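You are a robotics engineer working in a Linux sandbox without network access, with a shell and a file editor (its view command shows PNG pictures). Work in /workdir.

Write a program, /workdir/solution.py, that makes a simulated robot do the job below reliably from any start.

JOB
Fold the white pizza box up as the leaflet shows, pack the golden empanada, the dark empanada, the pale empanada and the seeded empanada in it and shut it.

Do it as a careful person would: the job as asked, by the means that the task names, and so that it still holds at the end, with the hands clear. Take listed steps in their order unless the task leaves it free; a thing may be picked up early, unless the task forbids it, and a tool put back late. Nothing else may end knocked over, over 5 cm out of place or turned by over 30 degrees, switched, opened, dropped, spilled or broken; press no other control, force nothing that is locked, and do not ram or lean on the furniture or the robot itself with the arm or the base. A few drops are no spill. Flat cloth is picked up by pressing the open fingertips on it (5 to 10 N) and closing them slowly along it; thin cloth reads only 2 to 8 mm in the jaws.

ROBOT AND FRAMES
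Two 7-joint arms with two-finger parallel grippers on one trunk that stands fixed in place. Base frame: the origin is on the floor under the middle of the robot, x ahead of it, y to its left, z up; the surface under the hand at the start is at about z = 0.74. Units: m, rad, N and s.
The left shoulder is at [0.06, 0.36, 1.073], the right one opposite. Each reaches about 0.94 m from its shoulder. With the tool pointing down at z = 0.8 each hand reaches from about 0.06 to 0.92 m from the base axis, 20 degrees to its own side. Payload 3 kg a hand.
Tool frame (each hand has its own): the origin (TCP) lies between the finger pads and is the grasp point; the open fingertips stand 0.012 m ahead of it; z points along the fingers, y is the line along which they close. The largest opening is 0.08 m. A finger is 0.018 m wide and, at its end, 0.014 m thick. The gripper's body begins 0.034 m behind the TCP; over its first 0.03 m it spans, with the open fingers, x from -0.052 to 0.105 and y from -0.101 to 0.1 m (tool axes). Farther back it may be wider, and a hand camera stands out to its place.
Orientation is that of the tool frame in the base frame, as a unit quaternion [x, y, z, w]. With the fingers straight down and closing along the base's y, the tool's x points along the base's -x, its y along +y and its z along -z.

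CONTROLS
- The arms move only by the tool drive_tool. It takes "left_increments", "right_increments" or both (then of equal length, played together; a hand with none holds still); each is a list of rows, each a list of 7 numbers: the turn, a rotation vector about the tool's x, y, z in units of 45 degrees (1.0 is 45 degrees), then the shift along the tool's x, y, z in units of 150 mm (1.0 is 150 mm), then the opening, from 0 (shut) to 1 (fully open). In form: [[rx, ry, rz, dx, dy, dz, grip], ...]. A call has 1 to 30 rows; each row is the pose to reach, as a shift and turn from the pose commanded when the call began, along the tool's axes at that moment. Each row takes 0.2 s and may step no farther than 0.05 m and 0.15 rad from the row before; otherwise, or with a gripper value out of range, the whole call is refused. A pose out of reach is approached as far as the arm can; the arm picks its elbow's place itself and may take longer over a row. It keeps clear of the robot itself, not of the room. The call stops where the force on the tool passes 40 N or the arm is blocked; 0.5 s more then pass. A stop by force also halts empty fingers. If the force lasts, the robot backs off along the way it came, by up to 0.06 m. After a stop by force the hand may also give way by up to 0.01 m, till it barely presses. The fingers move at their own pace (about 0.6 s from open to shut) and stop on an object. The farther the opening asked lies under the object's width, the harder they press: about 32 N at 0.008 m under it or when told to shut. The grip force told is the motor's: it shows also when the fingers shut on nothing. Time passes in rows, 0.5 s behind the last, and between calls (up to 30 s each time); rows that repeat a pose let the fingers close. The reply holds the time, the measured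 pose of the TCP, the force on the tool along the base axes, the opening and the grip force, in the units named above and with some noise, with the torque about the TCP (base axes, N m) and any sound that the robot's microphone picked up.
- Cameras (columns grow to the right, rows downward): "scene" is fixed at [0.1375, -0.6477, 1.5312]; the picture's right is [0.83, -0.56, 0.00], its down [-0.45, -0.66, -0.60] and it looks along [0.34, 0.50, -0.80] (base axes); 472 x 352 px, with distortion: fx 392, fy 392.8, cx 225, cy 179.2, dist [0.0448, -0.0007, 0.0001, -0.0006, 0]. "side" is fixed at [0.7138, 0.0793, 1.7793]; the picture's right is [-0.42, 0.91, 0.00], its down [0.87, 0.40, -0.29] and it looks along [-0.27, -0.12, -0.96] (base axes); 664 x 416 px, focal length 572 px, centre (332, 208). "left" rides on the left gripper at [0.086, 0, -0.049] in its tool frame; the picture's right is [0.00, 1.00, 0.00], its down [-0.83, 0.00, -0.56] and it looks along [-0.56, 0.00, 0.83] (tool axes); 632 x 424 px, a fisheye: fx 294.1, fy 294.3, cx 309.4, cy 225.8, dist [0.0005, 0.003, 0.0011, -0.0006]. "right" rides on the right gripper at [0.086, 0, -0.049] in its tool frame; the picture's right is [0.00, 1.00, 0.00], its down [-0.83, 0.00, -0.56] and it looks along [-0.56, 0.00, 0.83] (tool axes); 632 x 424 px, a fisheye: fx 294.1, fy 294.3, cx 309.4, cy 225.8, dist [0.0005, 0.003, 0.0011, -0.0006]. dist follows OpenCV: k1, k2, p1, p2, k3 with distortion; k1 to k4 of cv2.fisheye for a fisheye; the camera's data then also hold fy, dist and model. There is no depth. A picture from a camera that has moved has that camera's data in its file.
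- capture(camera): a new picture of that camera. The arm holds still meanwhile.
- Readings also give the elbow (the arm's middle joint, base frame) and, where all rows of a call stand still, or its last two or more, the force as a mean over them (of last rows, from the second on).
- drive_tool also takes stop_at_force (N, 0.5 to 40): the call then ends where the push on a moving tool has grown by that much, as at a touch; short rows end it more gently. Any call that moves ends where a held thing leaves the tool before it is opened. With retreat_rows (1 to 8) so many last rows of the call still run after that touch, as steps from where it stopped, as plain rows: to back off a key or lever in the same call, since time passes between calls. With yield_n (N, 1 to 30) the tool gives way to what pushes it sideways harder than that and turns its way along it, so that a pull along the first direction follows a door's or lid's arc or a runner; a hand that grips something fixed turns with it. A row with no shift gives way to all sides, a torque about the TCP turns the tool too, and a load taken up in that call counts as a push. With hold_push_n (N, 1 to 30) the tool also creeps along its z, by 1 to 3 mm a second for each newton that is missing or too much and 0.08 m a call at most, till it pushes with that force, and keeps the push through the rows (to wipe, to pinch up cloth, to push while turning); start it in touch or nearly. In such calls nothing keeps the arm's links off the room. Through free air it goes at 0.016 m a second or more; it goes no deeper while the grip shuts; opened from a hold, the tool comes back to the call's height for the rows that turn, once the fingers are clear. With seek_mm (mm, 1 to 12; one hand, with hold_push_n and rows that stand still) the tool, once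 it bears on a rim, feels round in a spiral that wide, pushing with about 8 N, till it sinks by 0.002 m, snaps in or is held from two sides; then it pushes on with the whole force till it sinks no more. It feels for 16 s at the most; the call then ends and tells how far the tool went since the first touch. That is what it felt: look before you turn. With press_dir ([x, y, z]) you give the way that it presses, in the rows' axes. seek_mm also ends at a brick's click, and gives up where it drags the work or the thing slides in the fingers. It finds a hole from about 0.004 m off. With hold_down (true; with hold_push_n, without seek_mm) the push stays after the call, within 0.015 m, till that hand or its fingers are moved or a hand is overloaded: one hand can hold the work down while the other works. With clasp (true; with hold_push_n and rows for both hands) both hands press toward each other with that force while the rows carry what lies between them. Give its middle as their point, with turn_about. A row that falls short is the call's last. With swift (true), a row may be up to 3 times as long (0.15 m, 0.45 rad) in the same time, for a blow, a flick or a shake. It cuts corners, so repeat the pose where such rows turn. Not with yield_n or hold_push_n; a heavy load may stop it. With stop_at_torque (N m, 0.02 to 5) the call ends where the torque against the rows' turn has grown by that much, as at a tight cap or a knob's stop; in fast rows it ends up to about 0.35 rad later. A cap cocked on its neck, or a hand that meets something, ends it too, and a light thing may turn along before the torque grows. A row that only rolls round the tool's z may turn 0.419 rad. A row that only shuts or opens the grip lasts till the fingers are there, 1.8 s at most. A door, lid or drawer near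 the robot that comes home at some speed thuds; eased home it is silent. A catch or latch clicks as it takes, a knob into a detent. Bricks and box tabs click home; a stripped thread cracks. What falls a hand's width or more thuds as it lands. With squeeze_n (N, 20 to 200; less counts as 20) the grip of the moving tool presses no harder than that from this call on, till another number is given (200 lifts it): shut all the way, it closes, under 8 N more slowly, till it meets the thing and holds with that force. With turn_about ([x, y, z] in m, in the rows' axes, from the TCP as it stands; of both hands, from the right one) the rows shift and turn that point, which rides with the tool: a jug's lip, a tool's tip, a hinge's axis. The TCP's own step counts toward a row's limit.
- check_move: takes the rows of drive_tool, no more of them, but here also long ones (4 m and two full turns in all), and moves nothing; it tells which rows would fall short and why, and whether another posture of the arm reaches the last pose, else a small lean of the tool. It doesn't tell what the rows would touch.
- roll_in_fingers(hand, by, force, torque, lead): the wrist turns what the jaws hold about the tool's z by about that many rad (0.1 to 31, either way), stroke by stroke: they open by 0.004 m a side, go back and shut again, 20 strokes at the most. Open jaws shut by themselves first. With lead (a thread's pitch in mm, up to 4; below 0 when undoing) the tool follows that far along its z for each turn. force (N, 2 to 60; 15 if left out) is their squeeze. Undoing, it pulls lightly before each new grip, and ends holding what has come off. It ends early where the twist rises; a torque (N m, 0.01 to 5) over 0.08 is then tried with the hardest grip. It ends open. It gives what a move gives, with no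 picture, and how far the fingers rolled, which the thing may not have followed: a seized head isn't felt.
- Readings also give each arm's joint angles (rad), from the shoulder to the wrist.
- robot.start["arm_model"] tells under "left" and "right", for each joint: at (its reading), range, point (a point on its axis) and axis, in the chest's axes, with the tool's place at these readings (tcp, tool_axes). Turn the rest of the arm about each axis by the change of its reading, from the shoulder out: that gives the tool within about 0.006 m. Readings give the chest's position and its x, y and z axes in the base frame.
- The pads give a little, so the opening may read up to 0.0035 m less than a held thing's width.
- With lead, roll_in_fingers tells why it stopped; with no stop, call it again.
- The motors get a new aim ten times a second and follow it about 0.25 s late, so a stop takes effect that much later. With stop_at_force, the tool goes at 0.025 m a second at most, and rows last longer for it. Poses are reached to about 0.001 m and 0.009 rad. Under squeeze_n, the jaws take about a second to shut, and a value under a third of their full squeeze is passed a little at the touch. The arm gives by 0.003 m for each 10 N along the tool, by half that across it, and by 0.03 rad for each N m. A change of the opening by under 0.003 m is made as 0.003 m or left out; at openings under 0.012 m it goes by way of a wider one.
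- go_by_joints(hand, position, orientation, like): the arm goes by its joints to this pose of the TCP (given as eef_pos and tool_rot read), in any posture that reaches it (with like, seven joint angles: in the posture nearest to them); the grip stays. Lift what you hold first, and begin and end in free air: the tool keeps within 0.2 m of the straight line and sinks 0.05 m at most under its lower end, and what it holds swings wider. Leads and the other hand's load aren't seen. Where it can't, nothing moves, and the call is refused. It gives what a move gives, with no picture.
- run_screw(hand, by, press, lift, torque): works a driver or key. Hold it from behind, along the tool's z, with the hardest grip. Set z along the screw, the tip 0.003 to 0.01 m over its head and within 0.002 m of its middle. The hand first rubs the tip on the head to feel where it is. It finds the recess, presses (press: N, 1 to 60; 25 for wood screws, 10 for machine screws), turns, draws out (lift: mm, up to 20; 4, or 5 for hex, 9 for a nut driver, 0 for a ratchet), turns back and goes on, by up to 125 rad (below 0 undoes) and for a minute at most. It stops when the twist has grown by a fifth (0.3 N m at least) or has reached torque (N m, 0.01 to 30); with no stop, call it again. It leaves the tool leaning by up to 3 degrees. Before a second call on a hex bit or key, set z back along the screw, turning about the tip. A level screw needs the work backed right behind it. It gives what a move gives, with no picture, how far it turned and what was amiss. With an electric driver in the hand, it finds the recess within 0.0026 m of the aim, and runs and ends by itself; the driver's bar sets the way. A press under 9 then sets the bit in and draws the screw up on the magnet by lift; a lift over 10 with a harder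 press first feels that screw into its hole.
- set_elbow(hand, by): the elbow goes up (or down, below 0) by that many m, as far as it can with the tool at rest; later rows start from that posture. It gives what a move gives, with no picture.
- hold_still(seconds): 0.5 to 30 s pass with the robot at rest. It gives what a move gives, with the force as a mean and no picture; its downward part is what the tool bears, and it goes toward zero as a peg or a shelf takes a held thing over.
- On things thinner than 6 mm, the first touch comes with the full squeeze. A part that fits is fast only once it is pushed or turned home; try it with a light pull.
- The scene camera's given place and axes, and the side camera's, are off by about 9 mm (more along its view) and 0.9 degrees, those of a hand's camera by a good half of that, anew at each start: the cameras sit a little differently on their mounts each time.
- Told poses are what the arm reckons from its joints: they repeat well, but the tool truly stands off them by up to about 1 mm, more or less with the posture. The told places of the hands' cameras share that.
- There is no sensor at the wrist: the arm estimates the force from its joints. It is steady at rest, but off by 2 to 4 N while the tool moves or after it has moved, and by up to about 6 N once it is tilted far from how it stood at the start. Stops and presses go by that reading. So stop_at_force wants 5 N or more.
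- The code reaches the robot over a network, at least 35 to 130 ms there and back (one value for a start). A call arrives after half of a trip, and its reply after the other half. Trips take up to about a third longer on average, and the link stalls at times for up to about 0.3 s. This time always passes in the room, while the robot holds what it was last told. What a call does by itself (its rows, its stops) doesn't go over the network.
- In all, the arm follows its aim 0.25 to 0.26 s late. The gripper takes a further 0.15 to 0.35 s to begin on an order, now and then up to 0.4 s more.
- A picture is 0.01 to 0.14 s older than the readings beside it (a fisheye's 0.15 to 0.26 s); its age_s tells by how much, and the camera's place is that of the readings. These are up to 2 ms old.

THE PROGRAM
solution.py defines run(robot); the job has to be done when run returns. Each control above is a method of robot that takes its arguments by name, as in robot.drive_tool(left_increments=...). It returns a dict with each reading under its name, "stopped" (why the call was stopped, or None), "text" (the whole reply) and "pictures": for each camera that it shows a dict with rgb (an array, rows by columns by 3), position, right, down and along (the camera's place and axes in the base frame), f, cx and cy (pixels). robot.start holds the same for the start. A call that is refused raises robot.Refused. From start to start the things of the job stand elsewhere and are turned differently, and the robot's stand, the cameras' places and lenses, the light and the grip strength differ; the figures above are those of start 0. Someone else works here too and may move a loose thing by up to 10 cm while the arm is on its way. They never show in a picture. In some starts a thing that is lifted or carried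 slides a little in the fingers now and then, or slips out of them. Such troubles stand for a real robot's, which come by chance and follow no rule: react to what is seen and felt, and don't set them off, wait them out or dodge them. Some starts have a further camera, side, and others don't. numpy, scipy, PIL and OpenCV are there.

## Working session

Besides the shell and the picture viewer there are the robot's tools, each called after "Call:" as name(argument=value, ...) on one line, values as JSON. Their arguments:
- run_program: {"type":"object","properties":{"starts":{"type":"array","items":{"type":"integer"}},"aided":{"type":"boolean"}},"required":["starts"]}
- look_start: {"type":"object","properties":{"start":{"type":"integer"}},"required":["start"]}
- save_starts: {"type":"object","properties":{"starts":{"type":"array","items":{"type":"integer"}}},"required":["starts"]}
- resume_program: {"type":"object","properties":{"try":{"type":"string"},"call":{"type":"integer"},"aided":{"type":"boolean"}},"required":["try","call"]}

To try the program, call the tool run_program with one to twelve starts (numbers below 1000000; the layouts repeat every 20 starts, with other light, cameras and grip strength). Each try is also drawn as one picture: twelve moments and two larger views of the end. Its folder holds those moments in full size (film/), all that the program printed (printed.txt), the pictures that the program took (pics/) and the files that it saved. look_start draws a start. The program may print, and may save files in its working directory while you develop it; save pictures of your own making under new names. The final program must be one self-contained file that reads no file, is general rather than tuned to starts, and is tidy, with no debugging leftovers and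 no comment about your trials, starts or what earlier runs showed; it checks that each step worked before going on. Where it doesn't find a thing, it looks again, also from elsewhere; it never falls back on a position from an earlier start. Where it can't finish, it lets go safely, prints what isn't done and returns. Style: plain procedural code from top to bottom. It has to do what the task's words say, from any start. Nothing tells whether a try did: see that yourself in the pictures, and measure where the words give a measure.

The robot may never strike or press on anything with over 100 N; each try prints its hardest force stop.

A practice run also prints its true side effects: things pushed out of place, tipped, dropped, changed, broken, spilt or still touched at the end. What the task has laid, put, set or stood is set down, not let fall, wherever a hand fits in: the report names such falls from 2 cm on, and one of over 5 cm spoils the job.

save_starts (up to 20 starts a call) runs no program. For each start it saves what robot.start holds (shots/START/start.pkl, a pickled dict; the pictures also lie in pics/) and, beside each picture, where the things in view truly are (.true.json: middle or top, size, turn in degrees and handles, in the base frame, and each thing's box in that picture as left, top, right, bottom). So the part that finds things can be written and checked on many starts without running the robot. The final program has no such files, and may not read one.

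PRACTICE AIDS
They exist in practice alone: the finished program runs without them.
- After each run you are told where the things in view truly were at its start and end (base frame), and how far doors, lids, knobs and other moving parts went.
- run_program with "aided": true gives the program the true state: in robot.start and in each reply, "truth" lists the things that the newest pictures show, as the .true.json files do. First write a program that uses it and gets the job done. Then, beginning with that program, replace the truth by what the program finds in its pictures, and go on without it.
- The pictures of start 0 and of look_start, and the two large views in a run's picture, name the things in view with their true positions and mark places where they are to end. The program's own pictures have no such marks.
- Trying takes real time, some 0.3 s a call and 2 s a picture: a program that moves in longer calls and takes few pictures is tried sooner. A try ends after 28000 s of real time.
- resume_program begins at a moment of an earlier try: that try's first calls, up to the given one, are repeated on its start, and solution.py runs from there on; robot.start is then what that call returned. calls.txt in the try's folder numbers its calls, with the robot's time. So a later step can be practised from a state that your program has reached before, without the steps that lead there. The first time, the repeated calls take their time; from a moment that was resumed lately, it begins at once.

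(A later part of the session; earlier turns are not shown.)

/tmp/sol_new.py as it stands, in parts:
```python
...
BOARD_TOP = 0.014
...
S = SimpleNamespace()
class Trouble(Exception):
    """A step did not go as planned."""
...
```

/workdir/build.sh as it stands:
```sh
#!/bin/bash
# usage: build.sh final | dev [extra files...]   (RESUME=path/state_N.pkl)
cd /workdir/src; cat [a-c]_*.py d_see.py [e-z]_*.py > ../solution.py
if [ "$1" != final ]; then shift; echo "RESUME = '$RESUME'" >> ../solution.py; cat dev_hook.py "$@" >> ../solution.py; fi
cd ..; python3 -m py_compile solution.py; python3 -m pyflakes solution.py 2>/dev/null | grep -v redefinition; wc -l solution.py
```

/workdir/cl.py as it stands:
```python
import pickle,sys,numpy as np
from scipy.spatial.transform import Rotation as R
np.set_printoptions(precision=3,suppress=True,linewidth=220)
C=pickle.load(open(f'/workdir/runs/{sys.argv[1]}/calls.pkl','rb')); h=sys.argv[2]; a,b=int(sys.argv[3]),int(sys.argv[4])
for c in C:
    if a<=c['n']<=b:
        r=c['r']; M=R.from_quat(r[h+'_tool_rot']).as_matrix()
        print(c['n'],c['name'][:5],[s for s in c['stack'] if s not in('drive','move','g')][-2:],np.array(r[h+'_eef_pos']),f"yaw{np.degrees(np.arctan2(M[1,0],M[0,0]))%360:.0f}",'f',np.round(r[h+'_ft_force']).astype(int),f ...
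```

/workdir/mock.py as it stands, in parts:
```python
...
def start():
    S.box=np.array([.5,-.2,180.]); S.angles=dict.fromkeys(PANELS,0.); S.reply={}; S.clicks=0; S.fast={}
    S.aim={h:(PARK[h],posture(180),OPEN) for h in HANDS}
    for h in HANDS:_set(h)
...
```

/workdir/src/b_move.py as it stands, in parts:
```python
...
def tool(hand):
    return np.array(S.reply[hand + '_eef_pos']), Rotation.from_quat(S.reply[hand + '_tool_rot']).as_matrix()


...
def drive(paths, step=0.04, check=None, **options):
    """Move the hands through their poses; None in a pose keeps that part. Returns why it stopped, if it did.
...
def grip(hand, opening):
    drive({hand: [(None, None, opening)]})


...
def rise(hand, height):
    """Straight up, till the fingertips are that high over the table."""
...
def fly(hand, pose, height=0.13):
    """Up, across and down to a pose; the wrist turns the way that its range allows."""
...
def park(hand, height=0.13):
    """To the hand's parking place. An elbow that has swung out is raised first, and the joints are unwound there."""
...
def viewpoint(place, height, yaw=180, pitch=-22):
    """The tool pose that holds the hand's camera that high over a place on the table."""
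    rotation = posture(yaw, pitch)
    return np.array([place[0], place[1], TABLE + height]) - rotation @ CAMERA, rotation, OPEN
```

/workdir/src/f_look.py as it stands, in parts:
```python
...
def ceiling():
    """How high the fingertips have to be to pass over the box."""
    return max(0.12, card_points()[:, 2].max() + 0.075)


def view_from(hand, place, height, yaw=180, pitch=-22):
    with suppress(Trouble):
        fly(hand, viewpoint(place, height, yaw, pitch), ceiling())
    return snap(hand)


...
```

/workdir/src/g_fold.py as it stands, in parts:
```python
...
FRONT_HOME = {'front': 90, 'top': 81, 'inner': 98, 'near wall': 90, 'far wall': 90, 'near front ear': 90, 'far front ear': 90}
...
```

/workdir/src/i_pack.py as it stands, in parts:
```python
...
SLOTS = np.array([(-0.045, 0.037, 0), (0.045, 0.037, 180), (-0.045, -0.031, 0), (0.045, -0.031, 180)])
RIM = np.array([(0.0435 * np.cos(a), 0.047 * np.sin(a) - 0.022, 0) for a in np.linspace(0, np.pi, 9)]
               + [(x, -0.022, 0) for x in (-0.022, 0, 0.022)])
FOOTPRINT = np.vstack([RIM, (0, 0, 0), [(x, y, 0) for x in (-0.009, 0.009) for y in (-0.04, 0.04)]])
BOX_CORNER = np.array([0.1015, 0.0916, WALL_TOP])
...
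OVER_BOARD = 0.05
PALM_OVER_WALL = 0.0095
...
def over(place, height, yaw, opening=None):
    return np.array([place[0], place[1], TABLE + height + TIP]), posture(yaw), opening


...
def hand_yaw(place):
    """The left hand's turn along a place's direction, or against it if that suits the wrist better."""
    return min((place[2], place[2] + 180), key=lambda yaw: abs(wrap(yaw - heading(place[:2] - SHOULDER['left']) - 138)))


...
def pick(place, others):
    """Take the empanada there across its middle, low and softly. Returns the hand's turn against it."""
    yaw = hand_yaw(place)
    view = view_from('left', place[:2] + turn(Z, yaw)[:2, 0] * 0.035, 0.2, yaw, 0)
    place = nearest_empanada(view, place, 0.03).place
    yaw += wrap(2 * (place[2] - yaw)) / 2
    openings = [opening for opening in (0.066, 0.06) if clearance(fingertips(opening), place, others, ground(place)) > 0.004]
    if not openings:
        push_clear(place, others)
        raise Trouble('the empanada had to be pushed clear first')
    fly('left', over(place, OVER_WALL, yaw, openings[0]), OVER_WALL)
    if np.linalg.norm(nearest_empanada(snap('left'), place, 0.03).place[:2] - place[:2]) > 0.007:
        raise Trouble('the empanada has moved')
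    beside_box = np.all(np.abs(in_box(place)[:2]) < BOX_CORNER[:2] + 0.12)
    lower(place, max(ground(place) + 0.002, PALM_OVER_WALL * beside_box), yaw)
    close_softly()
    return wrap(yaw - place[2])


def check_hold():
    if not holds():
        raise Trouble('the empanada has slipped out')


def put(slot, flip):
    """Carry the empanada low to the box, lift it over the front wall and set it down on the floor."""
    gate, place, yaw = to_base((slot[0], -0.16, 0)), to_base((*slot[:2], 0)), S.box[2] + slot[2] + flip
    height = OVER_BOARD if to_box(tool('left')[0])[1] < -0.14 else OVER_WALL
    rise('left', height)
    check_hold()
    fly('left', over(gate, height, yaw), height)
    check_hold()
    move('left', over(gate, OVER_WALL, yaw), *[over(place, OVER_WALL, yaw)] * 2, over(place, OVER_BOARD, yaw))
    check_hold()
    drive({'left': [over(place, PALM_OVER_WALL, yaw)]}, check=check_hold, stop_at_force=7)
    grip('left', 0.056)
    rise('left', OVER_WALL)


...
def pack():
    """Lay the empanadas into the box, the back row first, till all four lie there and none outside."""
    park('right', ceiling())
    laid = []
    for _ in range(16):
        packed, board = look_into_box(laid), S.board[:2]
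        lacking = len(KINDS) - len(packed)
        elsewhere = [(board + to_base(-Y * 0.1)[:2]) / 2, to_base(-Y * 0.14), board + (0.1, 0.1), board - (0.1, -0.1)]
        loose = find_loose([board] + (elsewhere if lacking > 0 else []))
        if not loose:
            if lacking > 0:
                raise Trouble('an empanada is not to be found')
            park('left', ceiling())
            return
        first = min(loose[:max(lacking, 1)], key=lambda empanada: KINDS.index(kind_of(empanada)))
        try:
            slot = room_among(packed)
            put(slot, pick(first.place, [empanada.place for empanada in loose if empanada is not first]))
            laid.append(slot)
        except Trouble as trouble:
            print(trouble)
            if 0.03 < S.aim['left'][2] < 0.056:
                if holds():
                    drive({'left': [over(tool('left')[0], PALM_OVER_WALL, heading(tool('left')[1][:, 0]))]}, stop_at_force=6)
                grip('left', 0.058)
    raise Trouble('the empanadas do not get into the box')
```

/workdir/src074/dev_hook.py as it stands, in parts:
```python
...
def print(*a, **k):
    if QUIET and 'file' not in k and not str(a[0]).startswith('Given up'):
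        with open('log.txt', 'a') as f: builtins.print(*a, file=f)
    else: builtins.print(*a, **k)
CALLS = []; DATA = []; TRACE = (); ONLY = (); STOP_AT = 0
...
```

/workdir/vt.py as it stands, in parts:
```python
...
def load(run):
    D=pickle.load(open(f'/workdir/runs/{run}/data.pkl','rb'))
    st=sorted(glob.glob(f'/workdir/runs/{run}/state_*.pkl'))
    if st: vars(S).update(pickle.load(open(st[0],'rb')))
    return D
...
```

```bash
cd /workdir && cp v/solution_075.py solution.py; sed -n '/raise_back/,$p' runs/080_start64/log.txt | cut -c1-190; for s in 66 71 76; do echo == $s; grep -B2 "passed its limit" runs/080_start$s/log.txt | grep -v "^a move" | cut -c1-230; done
```

```text
[455] raise_back
  480 look [  0.502  -0.083 184.138] exp -0 0 -0 sh0.82 nW90 fW90 F90 T81 I98 Bk34 Fl75 nG91 fG90 nF90 fF90 nB86 fB86 err -0.6 1.0 0.0 
  485 look [  0.502  -0.083 184.199] exp 0 -1 -0 sh0.85 nW90 fW90 F90 T81 I98 Bk34 Fl75 nG92 fG90 nF90 fF90 nB87 fB86 err -0.2 0.3 -0.1 
      emp 
      emp dark0.78 pale0.76 seed0.72 gold0.70
[488] pick [ 0.382  0.363 84.   ]
[505] put [-0.045  0.037  0.   ] 0.0
  515 look [  0.503  -0.083 184.187] exp 0 0 0 sh0.86 nW90 fW90 F90 T81 I98 Bk34 Fl75 nG92 fG90 nF90 fF90 nB87 fB84 err -0.4 0.4 0.2 
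      emp gold0.72[-45  39   8]
      emp dark0.77 pale0.77 seed0.73
[518] pick [ 0.462  0.345 76.   ]
the empanada is no longer there
  528 look [  0.502  -0.083 184.172] exp -0 0 0 sh0.85 nW90 fW90 F90 T81 I98 Bk34 Fl75 nG91 fG90 nF90 fF90 nB87 fB83 err -0.5 0.6 0.2 
      emp gold0.72[-45  39   8]
      emp dark0.80 pale0.78 seed0.72
[531] pick [ 0.435  0.393 76.   ]
[548] put [  0.045   0.037 180.   ] 0.0
   !551 left hand OOR: row 6 (row 6: joint 1 at its end (1 is at the shoulder); short by 0.019 m and 0.0 rad) ['pack', 'g', 'put']
   !552 left hand OOR: row 1 (row 1: joint 1, 2 at its end (1 is at the shoulder); short by 0.029 m and 0.0 rad) ['do_job', 'pack', 'g', 'put']
   !556 left hand OOR: row 4 (row 4: joint 1 at its end (1 is at the shoulder); short by 0.003 m and 0.122 rad) ['view_from', 'fly', 'reach']
   !558 left hand OOR: row 1 (row 1: joint 1 at its end (1 is at the shoulder); short by 0.003 m and 0.07 rad) ['view_from', 'fly', 'reach']
   !560 left hand OOR: row 1 (row 1: joint 1 at its end (1 is at the shoulder); short by 0.003 m and 0.122 rad) ['view_from', 'fly', 'reach']
  563 look [  0.503  -0.084 184.09 ] exp 0 -1 0 sh0.86 nW90 fW90 F90 T81 I98 Bk35 Lid-3 Fl75 nG90 fG91 nF90 fF90 nB88 fB85 err -0.1 -0.7 0.2 
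      emp dark0.78[  43   19 -184] seed0.68[-39  38 -12]
      emp pale0.76 seed0.73
[566] pick [ 0.422  0.485 72.   ] [[ 0.495  0.455 80.   ]]
[592] put [-0.045 -0.031  0.   ] 0.0
   !600 left hand OOR: row 2 (row 2: joint 1 at its end (1 is at the shoulder); short by 0.004 m and 0.035 rad) ['view_from', 'fly', 'reach']
   !602 left hand OOR: row 1 (row 1: joint 1 at its end (1 is at the shoulder); short by 0.013 m and 0.105 rad) ['view_from', 'fly', 'reach']
   !604 left hand OOR: row 1 (row 1: joint 1 at its end (1 is at the shoulder); short by 0.013 m and 0.105 rad) ['view_from', 'fly', 'reach']
  607 look [  0.503  -0.083 184.097] exp -0 1 -0 sh0.91 nW90 fW90 F90 T81 I98 Bk35 Fl76 nG92 fG90 nF90 fF90 nB87 fB84 err -0.0 0.5 0.2 
      emp pale0.80[-43 -29   4] dark0.77[  43   19 -184] gold0.68[-46  39   8]
      emp seed0.72
[610] pick [ 0.495  0.455 80.   ] []
[636] put [-0.045  0.039  0.   ] 0.0
   !639 left hand OOR: row 6 (row 6: joint 1 at its end (1 is at the shoulder); short by 0.038 m and 0.0 rad) ['pack', 'g', 'put']
   !640 left hand OOR: row 1 (row 1: joint 1, 2 at its end (1 is at the shoulder); short by 0.037 m and 0.0 rad) ['do_job', 'pack', 'g', 'put']
   !642 left hand OOR: row 5 (row 5: joint 1 at its end (1 is at the shoulder); short by 0.022 m and 0.0 rad) ['look', 'view_from', 'fly', 'rise']
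   !643 left hand OOR: row 1 (row 1: joint 1 at its end (1 is at the shoulder); short by 0.011 m and 0.087 rad) ['view_from', 'fly', 'reach']
   !645 left hand OOR: row 1 (row 1: joint 1 at its end (1 is at the shoulder); short by 0.016 m and 0.122 rad) ['view_from', 'fly', 'reach']
   !647 left hand OOR: row 1 (row 1: joint 1 at its end (1 is at the shoulder); short by 0.016 m and 0.122 rad) ['view_from', 'fly', 'reach']
  650 look [  0.503  -0.083 184.278] exp 0 0 -0 sh0.89 nW90 fW90 F90 T81 I98 Bk34 Fl77 nG91 fG90 nF90 fF90 nB88 fB84 err 0.0 0.5 0.0 
      emp dark0.70[  41   19 -184] pale0.62[-42 -31   0] dark0.53[-38  40 -12]
      emp 
      emp 
      emp pale0.82[-40 -36   0] dark0.78[  41   14 -184] seed0.57[-29  28 -40]
      emp 
      emp 
   !667 left hand OOR: row 1 ['<module>', 'run', 'run', 'let_go', 'park']
== 66
  57 look [  0.437  -0.182 156.131] exp -2 -2 -4 sh0.98  err 0.4 0.7 0.0 
[57] fold_up near wall 155.752
   !72 stopped in row 16 (right hand): the force on the tool passed its limit at 40 N (the readings are from after the stop) ['action', 'g', 'fold_up']
== 71
  240 look [  0.475  -0.29  181.882] exp 0 0 0 sh0.88 nW86 fW84 nF85 fF87 nB87 fB85 err 0.3 1.5 0.0 fF=83
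[240] fold_front
   !286 stopped in row 1 (right hand): the force on the tool passed its limit at 40 N (the readings are from after the stop) ['attempt', 'g', 'fold_front']
  301 look [  0.476  -0.291 181.798] exp 1 -1 0 sh0.79 nW89 fW89 F92 T119 I81 nF88 fF87 nB86 fB85 err 0.2 1.6 0.1 T=70 I=108
[301] fold_front
   !318 stopped in row 1 (right hand): the force on the tool passed its limit at 40 N (the readings are from after the stop) ['attempt', 'g', 'fold_front']
== 76
  229 look [  0.49   -0.27  180.304] exp -0 0 -0 sh0.90 nW88 fW87 nF84 fF85 nB86 fB85 err -0.2 1.0 -0.1 
[229] fold_front
   !272 stopped in row 1 (right hand): the force on the tool passed its limit at 40 N (the readings are from after the stop) ['attempt', 'g', 'fold_front']
```

```bash
cd /workdir && python3 cl.py 080_start64 left 481 556 | grep -v "close_softly\|hold_" | cut -c1-175; python3 - <<'E'
import pickle,glob
s=pickle.load(open(glob.glob('/workdir/shots/*/start.pkl')[0],'rb'))
print([j['range'] for j in s['arm_model']['left']['joints']] if 'joints' in s['arm_model']['left'] else s['arm_model']['left'])
E
```

```text
481 drive ['fly', 'reach'] [0.401 0.36  1.04 ] yaw180 f [0 2 0] w0.0/21.4 q [-0.12 -0.63  0.12  2.74  0.08  1.03 -0.07] e [-0.06  0.34  1.38] 
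482 go_by ['pack', 'park'] [0.4  0.36 1.04] yaw180 f [1 0 0] w0.0/21.3 q [-0.12 -0.63  0.12  2.74  0.08  1.03 -0.07] e [-0.06  0.34  1.38] 
483 drive ['fly', 'reach'] [ 0.563 -0.078  1.026] yaw184 f [-2  2 -1] w79.8/0.0 q [ 0.31  0.66  0.48  1.28 -0.01  1.53  0.81] e [0.29 0.25 1.28] 
486 drive ['fly', 'reach'] [0.508 0.36  1.003] yaw180 f [ 1 -1  0] w79.8/0.0 q [-0.21  0.01  0.21  2.2   0.    1.32  0.  ] e [0.14 0.36 1.39] 
489 drive ['fly', 'reach'] [0.377 0.312 0.891] yaw84 f [0 1 1] w79.8/0.1 q [ 0.12 -0.31  0.03  2.97  0.02  0.48 -1.54] e [0.04 0.36 1.4 ] 
492 drive ['fly', 'reach'] [0.386 0.364 0.827] yaw72 f [0 0 0] w65.7/0.1 q [ 0.08 -0.03 -0.1   2.95 -0.03  0.22 -1.88] e [0.13 0.36 1.39] 
495 drive ['pick', 'lower'] [0.386 0.364 0.799] yaw72 f [0 0 0] w65.7/0.1 q [ 0.08  0.1  -0.07  2.93  0.04  0.11 -1.92] e [0.17 0.36 1.38] 
496 drive ['pick', 'lower'] [0.386 0.364 0.769] yaw72 f [1 0 1] w65.7/0.1 q [ 0.02  0.24 -0.01  2.9   0.07 -0.   -1.95] e [0.22 0.36 1.36] 
506 drive ['put', 'rise'] [0.385 0.364 0.802] yaw72 f [-1  2  0] w48.3/2.0 q [ 0.08  0.09 -0.08  2.94  0.03  0.12 -1.92] e [0.17 0.36 1.38] 
507 drive ['fly', 'reach'] [0.536 0.079 0.802] yaw184 f [ 0  0 -2] w48.3/2.2 q [ 0.84  0.5  -0.28  2.19  0.29  0.48  0.4 ] e [0.23 0.21 1.31] 
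508 drive ['pack', 'put'] [ 0.55  -0.117  0.802] yaw184 f [-2 -1 -1] w48.3/2.2 q [ 0.99  0.79 -0.24  1.64  0.26  0.74  0.7 ] e [0.23 0.14 1.24] 
509 drive ['pack', 'put'] [ 0.551 -0.117  0.761] yaw184 f [ 0  1 -1] w48.3/2.4 q [ 0.97  0.87 -0.22  1.61  0.27  0.69  0.69] e [0.24 0.13 1.21] 
510 drive ['put', 'grip'] [ 0.551 -0.117  0.761] yaw184 f [0 1 0] w56.2/0.1 q [ 0.97  0.87 -0.22  1.61  0.27  0.69  0.69] e [0.24 0.13 1.21] 
511 drive ['put', 'rise'] [ 0.55  -0.117  0.827] yaw184 f [-2  0 -1] w56.2/0.1 q [ 1.01  0.75 -0.27  1.65  0.26  0.78  0.7 ] e [0.22 0.14 1.25] 
512 drive ['fly', 'rise'] [ 0.55  -0.117  0.995] yaw184 f [ 0  0 -2] w56.2/0.1 q [ 1.03  0.5  -0.31  1.59  0.17  1.08  0.75] e [0.2  0.18 1.31] 
513 drive ['fly', 'reach'] [ 0.564 -0.079  1.026] yaw184 f [0 0 0] w80.2/0.1 q [ 0.81  0.62 -0.24  1.27  0.37  1.57  0.61] e [0.25 0.19 1.28] 
516 drive ['fly', 'reach'] [0.503 0.36  1.002] yaw180 f [ 0  1 -2] w80.2/0.1 q [ 0.52 -0.   -0.52  2.21 -0.    1.31  0.  ] e [0.14 0.36 1.39] 
519 drive ['fly', 'reach'] [0.45  0.295 0.892] yaw76 f [ 1 -1  0] w80.2/0.0 q [ 0.9  -0.13 -0.77  2.74 -0.18  0.51 -1.52] e [0.12 0.38 1.39] 
522 drive ['fly', 'reach'] [0.463 0.342 0.827] yaw80 f [ 0  0 -1] w66.1/0.1 q [ 0.82  0.18 -0.7   2.7   0.37  0.33 -1.97] e [0.18 0.31 1.37] 
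525 drive ['fly', 'rise'] [0.462 0.342 0.995] yaw80 f [ 1  0 -2] w66.1/0.0 q [ 0.79 -0.45 -0.75  2.63 -0.39  0.89 -1.4 ] e [0.04 0.46 1.38] 
526 drive ['fly', 'reach'] [ 0.564 -0.079  1.025] yaw184 f [-3 -1 -1] w80.2/0.0 q [ 0.9   0.65 -0.37  1.25  0.45  1.61  0.57] e [0.24 0.18 1.28] 
529 drive ['fly', 'reach'] [0.503 0.359 1.002] yaw180 f [-1  0 -1] w80.2/0.1 q [ 0.66 -0.01 -0.65  2.22 -0.    1.31  0.01] e [0.14 0.36 1.39] 
532 drive ['fly', 'reach'] [0.424 0.344 0.891] yaw76 f [-1 -2  0] w80.2/0.1 q [ 0.99 -0.32 -1.06  2.81 -0.55  0.56 -1.38] e [0.09 0.45 1.39] 
535 drive ['fly', 'reach'] [0.435 0.39  0.827] yaw80 f [-1  2  0] w66.1/0.1 q [ 1.92 -0.18 -2.12  2.77 -0.51  0.32 -1.47] e [0.16 0.43 1.38] 
538 drive ['pick', 'lower'] [0.436 0.39  0.799] yaw80 f [-1  0 -1] w66.1/0.0 q [ 2.12 -0.29 -2.38  2.72 -0.79  0.29 -1.26] e [0.19 0.46 1.36] 
539 drive ['pick', 'lower'] [0.436 0.39  0.768] yaw80 f [ 0 -1  1] w66.1/0.0 q [ 2.2  -0.43 -2.51  2.65 -1.08  0.28 -1.03] e [0.21 0.49 1.33] 
549 drive ['put', 'rise'] [0.436 0.39  0.802] yaw80 f [ 0  0 -1] w48.6/1.5 q [ 2.02 -0.31 -2.28  2.72 -0.84  0.32 -1.22] e [0.18 0.47 1.36] 
550 drive ['fly', 'reach'] [0.446 0.074 0.802] yaw4 f [-1  1  0] w48.6/1.8 q [ 2.64 -0.72 -2.12  2.36 -1.1   0.68 -1.68] e [0.3  0.41 1.28] 
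551 drive ['pack', 'put'] [ 0.459 -0.104  0.827] yaw4 f [1 1 2] w48.6/2.2 q [ 2.86 -1.67 -1.59  1.87 -1.67  1.58 -1.48] e [0.38 0.37 1.04] left hand out of reach, approached a
552 drive ['pack', 'put'] [ 0.46  -0.105  0.822] yaw4 f [-1  1  0] w48.6/1.9 q [ 2.86 -1.72 -1.57  1.87 -1.72  1.61 -1.49] e [0.38 0.37 1.02] left hand out of reach, approache
553 drive ['put', 'grip'] [ 0.459 -0.105  0.822] yaw4 f [-1  1 -1] w55.5/0.0 q [ 2.86 -1.72 -1.57  1.87 -1.72  1.61 -1.48] e [0.38 0.37 1.03] 
554 drive ['put', 'rise'] [ 0.459 -0.105  0.827] yaw4 f [-3  0 -2] w55.5/0.2 q [ 2.86 -1.7  -1.58  1.87 -1.7   1.6  -1.48] e [0.38 0.37 1.03] 
555 drive ['fly', 'rise'] [ 0.459 -0.104  0.995] yaw4 f [ 0  1 -3] w55.5/0.1 q [ 2.86 -1.28 -1.48  1.82 -1.27  1.59 -1.51] e [0.37 0.37 1.17] 
556 drive ['fly', 'reach'] [ 0.473 -0.1    0.999] yaw27 f [ 0  0 -2] w79.4/0.1 q [ 2.86 -1.13 -1.56  1.8  -1.18  1.5  -1.17] e [0.36 0.36 1.21] left hand out of reach, approac
{'at': [-0.06493, -0.27681, 0.03595, 2.59269, 0.01361, 0.82606, -0.0391], 'range': [[-2.86234, 2.86234], [-1.72788, 1.72788], [-2.86234, 2.86234], [0.10472, 3.03687], [-2.86234, 2.86234], [-0.57596, 3.12414], [-3.64774, 2.07694]], 'point': [[0.06, 0.36, 0.0], [0.06, 0.36, 0.0], [-0.0262, 0.3544, 0.304], [0.0532, 0.3566, 0.3265], [0.3911, 0.3688, 0.1267], [0.3911, 0.3688, 0.1267], [0.479, 0.3722, 0.0196]], 'axis': [[0.0, 0.0, -1.0], [-0.0649, 0.9979, 0.0], [0.2727, 0.0177, -0.9619], [-0.0303, 0.9995, 0.0098], [-0.7343, -0.0289, 0.6782], [-0.0394, 0.9992, -0.0001], [0.0006, 0.0001, 1.0]], 'slides': [False, False, False, False, False, False, False], 'tcp': [0.4789, 0.3722, -0.0804], 'tool_axes': [[-1.0, -0.0004, 0.0006], [-0.0004, 1.0, -0.0001], [-0.0006, -0.0001, -1.0]]}
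```

```bash
cd /workdir && cat > jm.py <<'E'
import pickle,glob,sys,numpy as np
np.set_printoptions(precision=2,suppress=True,linewidth=220)
for f in sorted(sum((glob.glob(f'/workdir/runs/{p}_start*/calls.pkl') for p in sys.argv[1:]),[])):
    C=pickle.load(open(f,'rb')); out=[]
    for c,d in zip(C,C[1:]):
        if 'put' in c['stack'] and 'grip' in d['stack'] and 'put' in d['stack'] and 'grip' not in c['stack']:
            q=c['r']['left_joint angles']; out.append(f"[{q[0]:.1f} {q[1]:.1f} {q[2]:.1f} {q[6]:.1f} z{(c['r']['left_eef_pos'][2]-.752)*1000:.0f}]")
    n=sum('out of reach' in ' '.join(c['extra']) for c in C)
    P=[c for c in C if 'pick' in c['stack']]
    print(f.split('/')[-2],'OOR',n,np.array(P[3]['r']['left_eef_pos'][:2]) if P else '',*out)
E
python3 jm.py 074 080
```

```text
074_start32 OOR 2 [0.46 0.19] [0.4 1.1 0.7 -1.8 z10] [0.8 0.8 0.2 1.2 z9] [0.3 0.9 0.6 -1.8 z10] [0.7 0.7 0.2 1.2 z10]
074_start37 OOR 2 [0.46 0.3 ] [0.2 1.0 0.7 -1.9 z10] [0.6 0.7 0.2 1.1 z10] [0.1 0.9 0.6 -1.9 z9] [0.6 0.6 0.2 1.1 z10]
074_start43 OOR 1 [0.7  0.37] [0.2 1.0 0.7 -1.8 z10] [0.6 0.7 0.3 1.2 z10] [0.1 0.9 0.7 -1.9 z9] [0.5 0.6 0.2 1.1 z9]
074_start44 OOR 7 [0.39 0.37] [1.0 0.9 -0.3 0.7 z10] [1.1 0.7 -0.2 -2.4 z9] [2.9 -1.4 -2.0 1.5 z10] [2.8 -1.5 -1.8 -1.5 z9]
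074_start49 OOR 2 [0.71 0.08] [0.5 0.9 0.3 1.1 z9] [0.2 1.0 0.8 -1.6 z10] [0.4 0.8 0.3 1.0 z10] [-0.0 0.9 0.8 -1.6 z10]
074_start50 OOR 0 [0.56 0.17] [0.2 1.1 0.8 -1.8 z9] [0.5 0.8 0.4 1.3 z9] [-0.0 1.0 0.8 -1.8 z9] [0.4 0.7 0.4 1.3 z9]
074_start51 OOR 0 [0.56 0.06] [0.6 1.0 0.3 1.0 z9] [0.3 1.0 0.7 -1.7 z9] [0.6 0.8 0.2 0.9 z10] [0.3 0.8 0.6 -1.8 z9]
074_start52 OOR 3 [0.46 0.18] [0.4 1.1 0.7 -1.8 z9] [0.8 0.8 0.2 1.2 z10] [0.3 0.9 0.6 -1.9 z9] [0.8 0.7 0.2 1.1 z10]
074_start53 OOR 1 [0.43 0.18] [0.7 0.9 0.1 0.9 z9] [0.5 0.8 0.4 -1.9 z10] [1.0 0.8 -0.3 0.5 z10] [0.9 0.6 -0.1 -2.4 z9]
074_start54 OOR 0 [0.42 0.13] [0.8 0.8 0.0 0.9 z10] [0.6 0.8 0.3 -1.9 z10] [1.1 0.8 -0.4 0.5 z10] [0.9 0.6 -0.1 -2.3 z10]
074_start55 OOR 3 [0.45 0.11] [0.6 0.9 0.2 1.0 z10] [0.3 0.9 0.6 -1.8 z9] [0.8 0.7 -0.1 0.7 z10] [0.5 0.6 0.2 -2.0 z9]
074_start56 OOR 1 [0.73 0.21] [0.2 1.0 0.7 -1.9 z11] [0.8 0.7 0.1 1.0 z9] [0.3 0.8 0.5 -2.0 z9] [0.9 0.6 -0.1 0.8 z10]
080_start64 OOR 16 [0.39 0.36] [1.0 0.9 -0.2 0.7 z9] [2.9 -1.7 -1.6 -1.5 z70] [2.8 -1.5 -1.8 1.5 z10] [2.9 -1.7 -1.6 1.5 z73]
080_start66 OOR 2 [0.42 0.3 ] [0.2 1.0 0.7 -1.9 z9] [0.6 0.7 0.3 1.2 z9] [0.1 0.9 0.6 -1.9 z9] [0.6 0.6 0.2 1.1 z9]
080_start67 OOR 1 [0.4  0.31] [0.3 1.0 0.6 -1.9 z10] [0.7 0.7 0.2 1.1 z10] [0.2 0.9 0.6 -1.9 z9] [0.6 0.6 0.1 1.0 z10]
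080_start68 OOR 0 [0.64 0.46] [0.3 1.0 0.6 -1.9 z10] [1.0 0.7 -0.1 0.9 z10] [0.5 0.8 0.2 -2.2 z9] [1.1 0.7 -0.3 0.6 z10]
080_start69 OOR 3 [0.71 0.08] [0.5 0.9 0.3 1.1 z10] [0.2 1.0 0.8 -1.6 z10] [0.3 0.8 0.4 1.1 z10] [-0.0 0.9 0.8 -1.6 z10]
080_start70 OOR 3 [0.56 0.17] [0.7 0.9 0.1 0.9 z10] [0.5 0.8 0.4 -1.9 z9] [0.2 0.8 0.6 -1.9 z10] [0.6 0.6 0.2 1.1 z10]
080_start71 OOR 0 [0.56 0.06] [0.6 1.0 0.3 1.0 z10] [0.3 1.0 0.7 -1.7 z9] [0.6 0.8 0.2 0.9 z10] [0.3 0.8 0.6 -1.8 z9]
080_start72 OOR 3 [0.46 0.18] [0.4 1.1 0.7 -1.8 z9] [0.8 0.8 0.2 1.2 z9] [0.3 0.9 0.6 -1.9 z9] [0.7 0.7 0.2 1.1 z9]
080_start74 OOR 1 [0.42 0.14] [0.8 0.9 0.0 0.9 z9] [0.6 0.8 0.3 -1.9 z9] [1.1 0.8 -0.4 0.5 z10] [0.9 0.6 -0.1 -2.3 z10]
080_start75 OOR 4 [0.45 0.11] [0.6 0.9 0.1 0.9 z10] [0.4 0.8 0.5 -1.8 z9] [0.8 0.7 -0.1 0.7 z10] [0.6 0.6 0.2 -2.1 z9]
080_start76 OOR 1 [0.73 0.21] [0.2 1.0 0.7 -1.9 z10] [0.8 0.7 0.1 1.0 z10] [0.2 0.8 0.5 -2.0 z9] [0.9 0.6 -0.1 0.8 z9]
080_start77 OOR 2 [0.46 0.3 ] [0.2 1.0 0.7 -1.9 z10] [0.7 0.7 0.2 1.1 z9] [0.1 0.9 0.6 -1.9 z10] [0.6 0.6 0.2 1.1 z10]
```

```bash
cd /workdir; cat cf.py; python3 cf.py 080_start71 268 288 F,T,I | cut -c1-150; python3 cf.py 080_start76 262 274 F,T,I | cut -c1-150
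```

```text
exec(open('/workdir/vt.py').read())
C=pickle.load(open(f'/workdir/runs/{sys.argv[1]}/calls.pkl','rb')); a,b=int(sys.argv[2]),int(sys.argv[3]); only=sys.argv[4].split(',')
for c in C:
    if a<=c['n']<=b:
        r=c['r']; S.box=c['box']; T=c['T']; bb=truebox(T) if 'box' in T else None
        hs=' '.join(f"{h[0].upper()}{np.round(to_box(np.array(r[h + '_eef_pos']) + Rotation.from_quat(r[h + '_tool_rot']).as_matrix()[:, 2] * TIP) * 1000, 1)}f{np.round(np.array(r[h + '_ft_force']) @ box_axes()).astype(int)}w{r[h + '_width'] * 1000:.0f}" for h in HANDS)
        A={k:v for k,v in trueangles(T).items() if SHORT[k] in only}
        print(c['n'],[s for s in c['stack'] if s not in('drive','move','g')][-1][:9],fmt(A),'' if bb is None else f'b{np.round(in_box(bb)[:2] * 1000).astype(int)}{wrap(bb[2] - S.box[2]):.0f}',hs.replace('  ',' ').replace('[ ','[').replace('  ',' '),(c['extra'] or [''])[0][:30])
268 raise_fro F88 T59 I12 b[0 4]0 L[0.1 -94.3 53.6]f[-1 -2 13]w46 R[-0.7 78.1 9.9]f[0 -1 19]w32 
269 fold_fron F87 T83 I10 b[0 4]0 L[0.1 -90. 51.4]f[-1 0 12]w36 R[-0.6 78.1 9.9]f[-1 -1 18]w32 
270 fold_fron F88 T98 I19 b[0 4]0 L[-0.2 -85.7 47. ]f[1 -4 17]w30 R[-0.5 78. 9.9]f[-1 -1 20]w32 
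271 fold_fron F89 T98 I52 b[0 4]0 L[-0.2 -84. 31.4]f[-1 3 9]w31 R[-0.6 78.2 9.9]f[-1 0 20]w32 
272 fold_fron F89 T97 I62 b[0 3]-0 L[0.8 -80.9 19.6]f[1 4 9]w25 R[-0.6 78.3 9.9]f[-1 -1 19]w32 
273 fold_fron F89 T97 I60 b[ 0 -3]-0 L[0.2 -84.4 16. ]f[0 -2 5]w25 R[0.5 112. 19.2]f[-2 -2 1]w32 
274 come_down F89 T97 I60 b[ 0 -3]-0 L[0.2 -84.4 16. ]f[0 -1 4]w25 R[0.2 115.5 14.9]f[-1 -2 2]w32 
275 press F89 T97 I60 b[ 0 -3]-0 L[0.2 -84.4 16. ]f[-1 0 4]w25 R[-0.7 115.9 9.8]f[-1 -2 11]w32 
276 press F89 T97 I60 b[ 0 -3]-0 L[0.2 -84.4 16. ]f[-1 0 4]w25 R[-0.6 116.3 9.7]f[-1 -2 15]w32 
277 fold_fron F89 T93 I67 b[ 0 -3]-0 L[-0.1 -85.3 15.7]f[0 -2 6]w22 R[-0.6 116.3 9.7]f[-1 -2 15]w32 
278 fold_fron F89 T92 I70 b[-1 -2]-0 L[-0.2 -84.6 16.4]f[1 -6 6]w20 R[-0.6 116.3 9.7]f[-2 -2 15]w32 
279 fold_fron F90 T89 I72 b[-1 -1]-0 L[-0.9 -83.3 16.4]f[0 -6 6]w21 R[-0.7 116. 9.7]f[-1 -2 15]w32 
280 fold_fron F90 T86 I76 b[-1  0]-0 L[-1.2 -82.8 16.7]f[-1 -5 8]w22 R[-0.7 116. 9.7]f[-1 -2 15]w32 
281 fold_fron F90 T86 I76 b[-1  0]-0 L[-1.4 -82.6 16.6]f[0 -7 9]w23 R[-0.6 115.9 9.7]f[-2 -2 14]w32 
282 fold_fron F90 T75 I93 b[-1  1]-0 L[-1.2 -82.6 16.7]f[1 -6 7]w17 R[-0.6 116. 9.7]f[-2 -2 14]w32 
283 fold_fron F89 T72 I100 b[-1  2]-0 L[-1. -84.5 16.7]f[-3 1 4]w13 R[-0.7 116.2 9.7]f[-2 -2 14]w32 
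284 fold_fron F90 T71 I102 b[-1  2]-0 L[-0.7 -84.6 16.9]f[-2 0 6]w13 R[-0.8 116.2 9.7]f[-1 -1 14]w32 
285 fold_fron F90 T69 I106 b[-1  2]-0 L[-0.7 -85.2 16.8]f[-2 -1 7]w13 R[-0.7 116.1 9.7]f[-2 -2 15]w32 
286 fold_fron F90 T71 I110 b[-1  3]-0 L[-0.2 -86.9 16.2]f[-1 0 2]w11 R[-1. 115.8 10. ]f[-1 -2 3]w32 stopped in row 1 (right hand):
287 let_go F90 T70 I108 b[-1  2]-0 L[-0.7 -87.8 17.4]f[0 1 0]w27 R[-1. 115.9 10. ]f[-2 -2 2]w32 
288 rise F90 T70 I108 b[-1  2]-0 L[-0.6 -86.1 141.3]f[1 1 -1]w27 R[-1.1 115.9 10. ]f[-1 -2 2]w32 
262 fold_fron F89 T97 I62 b[0 2]-0 L[1.1 -80.9 18.8]f[0 4 6]w24 R[-1.5 78.7 9.6]f[-1 1 15]w32 
263 fold_fron F89 T97 I61 b[ 0 -3]0 L[0.5 -83.7 16.5]f[-1 -2 4]w24 R[0. 112.7 19.3]f[0 2 3]w32 
264 come_down F89 T97 I61 b[ 0 -3]0 L[0.5 -83.7 16.4]f[-1 -2 4]w24 R[-0.1 115.4 15. ]f[0 3 3]w32 
265 press F89 T97 I61 b[ 0 -3]0 L[0.5 -83.7 16.4]f[-1 -1 3]w24 R[-0.8 116.1 9.6]f[0 3 13]w32 
266 press F89 T97 I61 b[ 0 -3]0 L[0.5 -83.7 16.4]f[-1 -1 3]w24 R[-0.8 116. 9.5]f[0 3 17]w32 
267 fold_fron F90 T88 I74 b[-1 -3]0 L[0.5 -85.1 16.4]f[1 0 5]w21 R[-0.7 115.9 9.5]f[0 3 17]w32 
268 fold_fron F89 T79 I89 b[-1 -1]0 L[-0.5 -85. 16.9]f[1 -6 6]w16 R[-0.7 115.8 9.5]f[0 3 16]w32 
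269 fold_fron F90 T76 I92 b[-1 -1]-0 L[-0.4 -84.7 16.6]f[-1 -1 6]w16 R[-0.9 115.8 9.5]f[-1 3 17]w32 
270 fold_fron F90 T74 I95 b[-1 -1]-0 L[-0.3 -85.3 16.7]f[0 -5 9]w17 R[-0.8 115.7 9.5]f[-1 3 18]w32 
271 fold_fron F90 T70 I102 b[-2  0]-0 L[-1.2 -86.1 16.3]f[1 -8 9]w16 R[-0.7 115.8 9.6]f[0 3 17]w32 
272 fold_fron F90 T72 I109 b[-1  2]0 L[-0.4 -85.8 15.9]f[-2 0 0]w9 R[-0.8 116.1 9.8]f[-1 2 2]w32 stopped in row 1 (right hand):
273 let_go F90 T77 I102 b[-2  2]-0 L[-0.9 -85.5 15.9]f[-2 0 -1]w25 R[-0.8 116.1 9.8]f[-1 2 3]w32 
274 rise F90 T78 I101 b[-2  2]-0 L[-1. -85.8 140.7]f[0 0 -1]w25 R[-1. 116.2 9.8]f[-1 2 2]w32 
```

```bash
cd /workdir && python3 - <<'E'
def sub(p,a,b):
    s=open(p).read(); assert s.count(a)==1,(p,a,s.count(a)); open(p,'w').write(s.replace(a,b))
p='src/i_pack.py'
sub(p,"FOOTPRINT = np.vstack([RIM, (0, 0, 0), [","FOOTPRINT = np.vstack([RIM, RIM / 2, [")
sub(p,'''    yaw = hand_yaw(place)
    view = view_from(''','''    park('left', ceiling())
    yaw = hand_yaw(place)
    view = view_from(''')
sub(p,'''def put(slot, flip):''','''def set_down(place, yaw):
    """Lower the empanada and let it go only where it rests. An arm that does not get that far is unwound first."""
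    pose = over(place, PALM_OVER_WALL, yaw)
    for _ in range(3):
        check_hold()
        if drive({'left': [pose]}, check=check_hold, stop_at_force=7) or np.linalg.norm(tool('left')[0] - pose[0]) < 0.005:
            return grip('left', 0.056)
        park('left', ceiling())
        fly('left', over(place, OVER_BOARD, yaw), ceiling())
    raise Trouble('the hand does not get down to the floor')


def put(slot, flip):''')
sub(p,'''    check_hold()
    drive({'left': [over(place, PALM_OVER_WALL, yaw)]}, check=check_hold, stop_at_force=7)
    grip('left', 0.056)
    rise(''','''    set_down(place, yaw)
    rise(''')
E
cat > src/dev_w.py <<'E'
QUIET = True
def snap(hand): return None
def nearest_empanada(view, place, extent): return SimpleNamespace(place=place)
def close_softly(): grip('left', 0.048)
def check_hold(): pass
def do_job(to_do):
    S.box = np.array([0.502, -0.083, 184.]); S.board = np.array([5., 5, 0]); S.angles.update(FRONT_HOME, back=34, flap=75)
    S.angles.update({'near wing': 90, 'far wing': 90}); globals()['ground'] = lambda place: BOARD_TOP
    park('right', 0.26)
    rng = np.random.default_rng(int(S.robot.start['pictures']['left']['rgb'].sum()))
    for trial in range(34):
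        place = np.array([rng.uniform(0.28, 0.5), rng.uniform(0.12, 0.56), rng.uniform(0, 360)]); slot = SLOTS[trial % 4]
        S.box = np.array([rng.uniform(0.46, 0.51), rng.uniform(-0.16, -0.075), 184.])
        n, res = len(CALLS), 'ok'
        try: put(slot, pick(place, []))
        except Trouble as t: res = 'TROUBLE ' + str(t)[:60]
        C = CALLS[n:]; q = lambda c: np.round(c['r']['left_joint angles'][:3], 1)
        low = [c for c in C if 'lower' in c['stack']]; down = [c for c in C if 'set_down' in c['stack']]
        print('TRIAL', np.round(place, 2), trial % 4, *([q(low[-1])] if low else []), *([q(down[-1])] if down else []),
              'OOR', sum('out of reach' in ' '.join(c['extra']) for c in C), 'parks', sum('park' in c['stack'] and c['name'] == 'go_by_joints' for c in down), res)
        with suppress(Trouble): fly('left', viewpoint(S.box, 0.33, 184), ceiling())
E
./build.sh dev dev_w.py
```

```text
1554 solution.py
```

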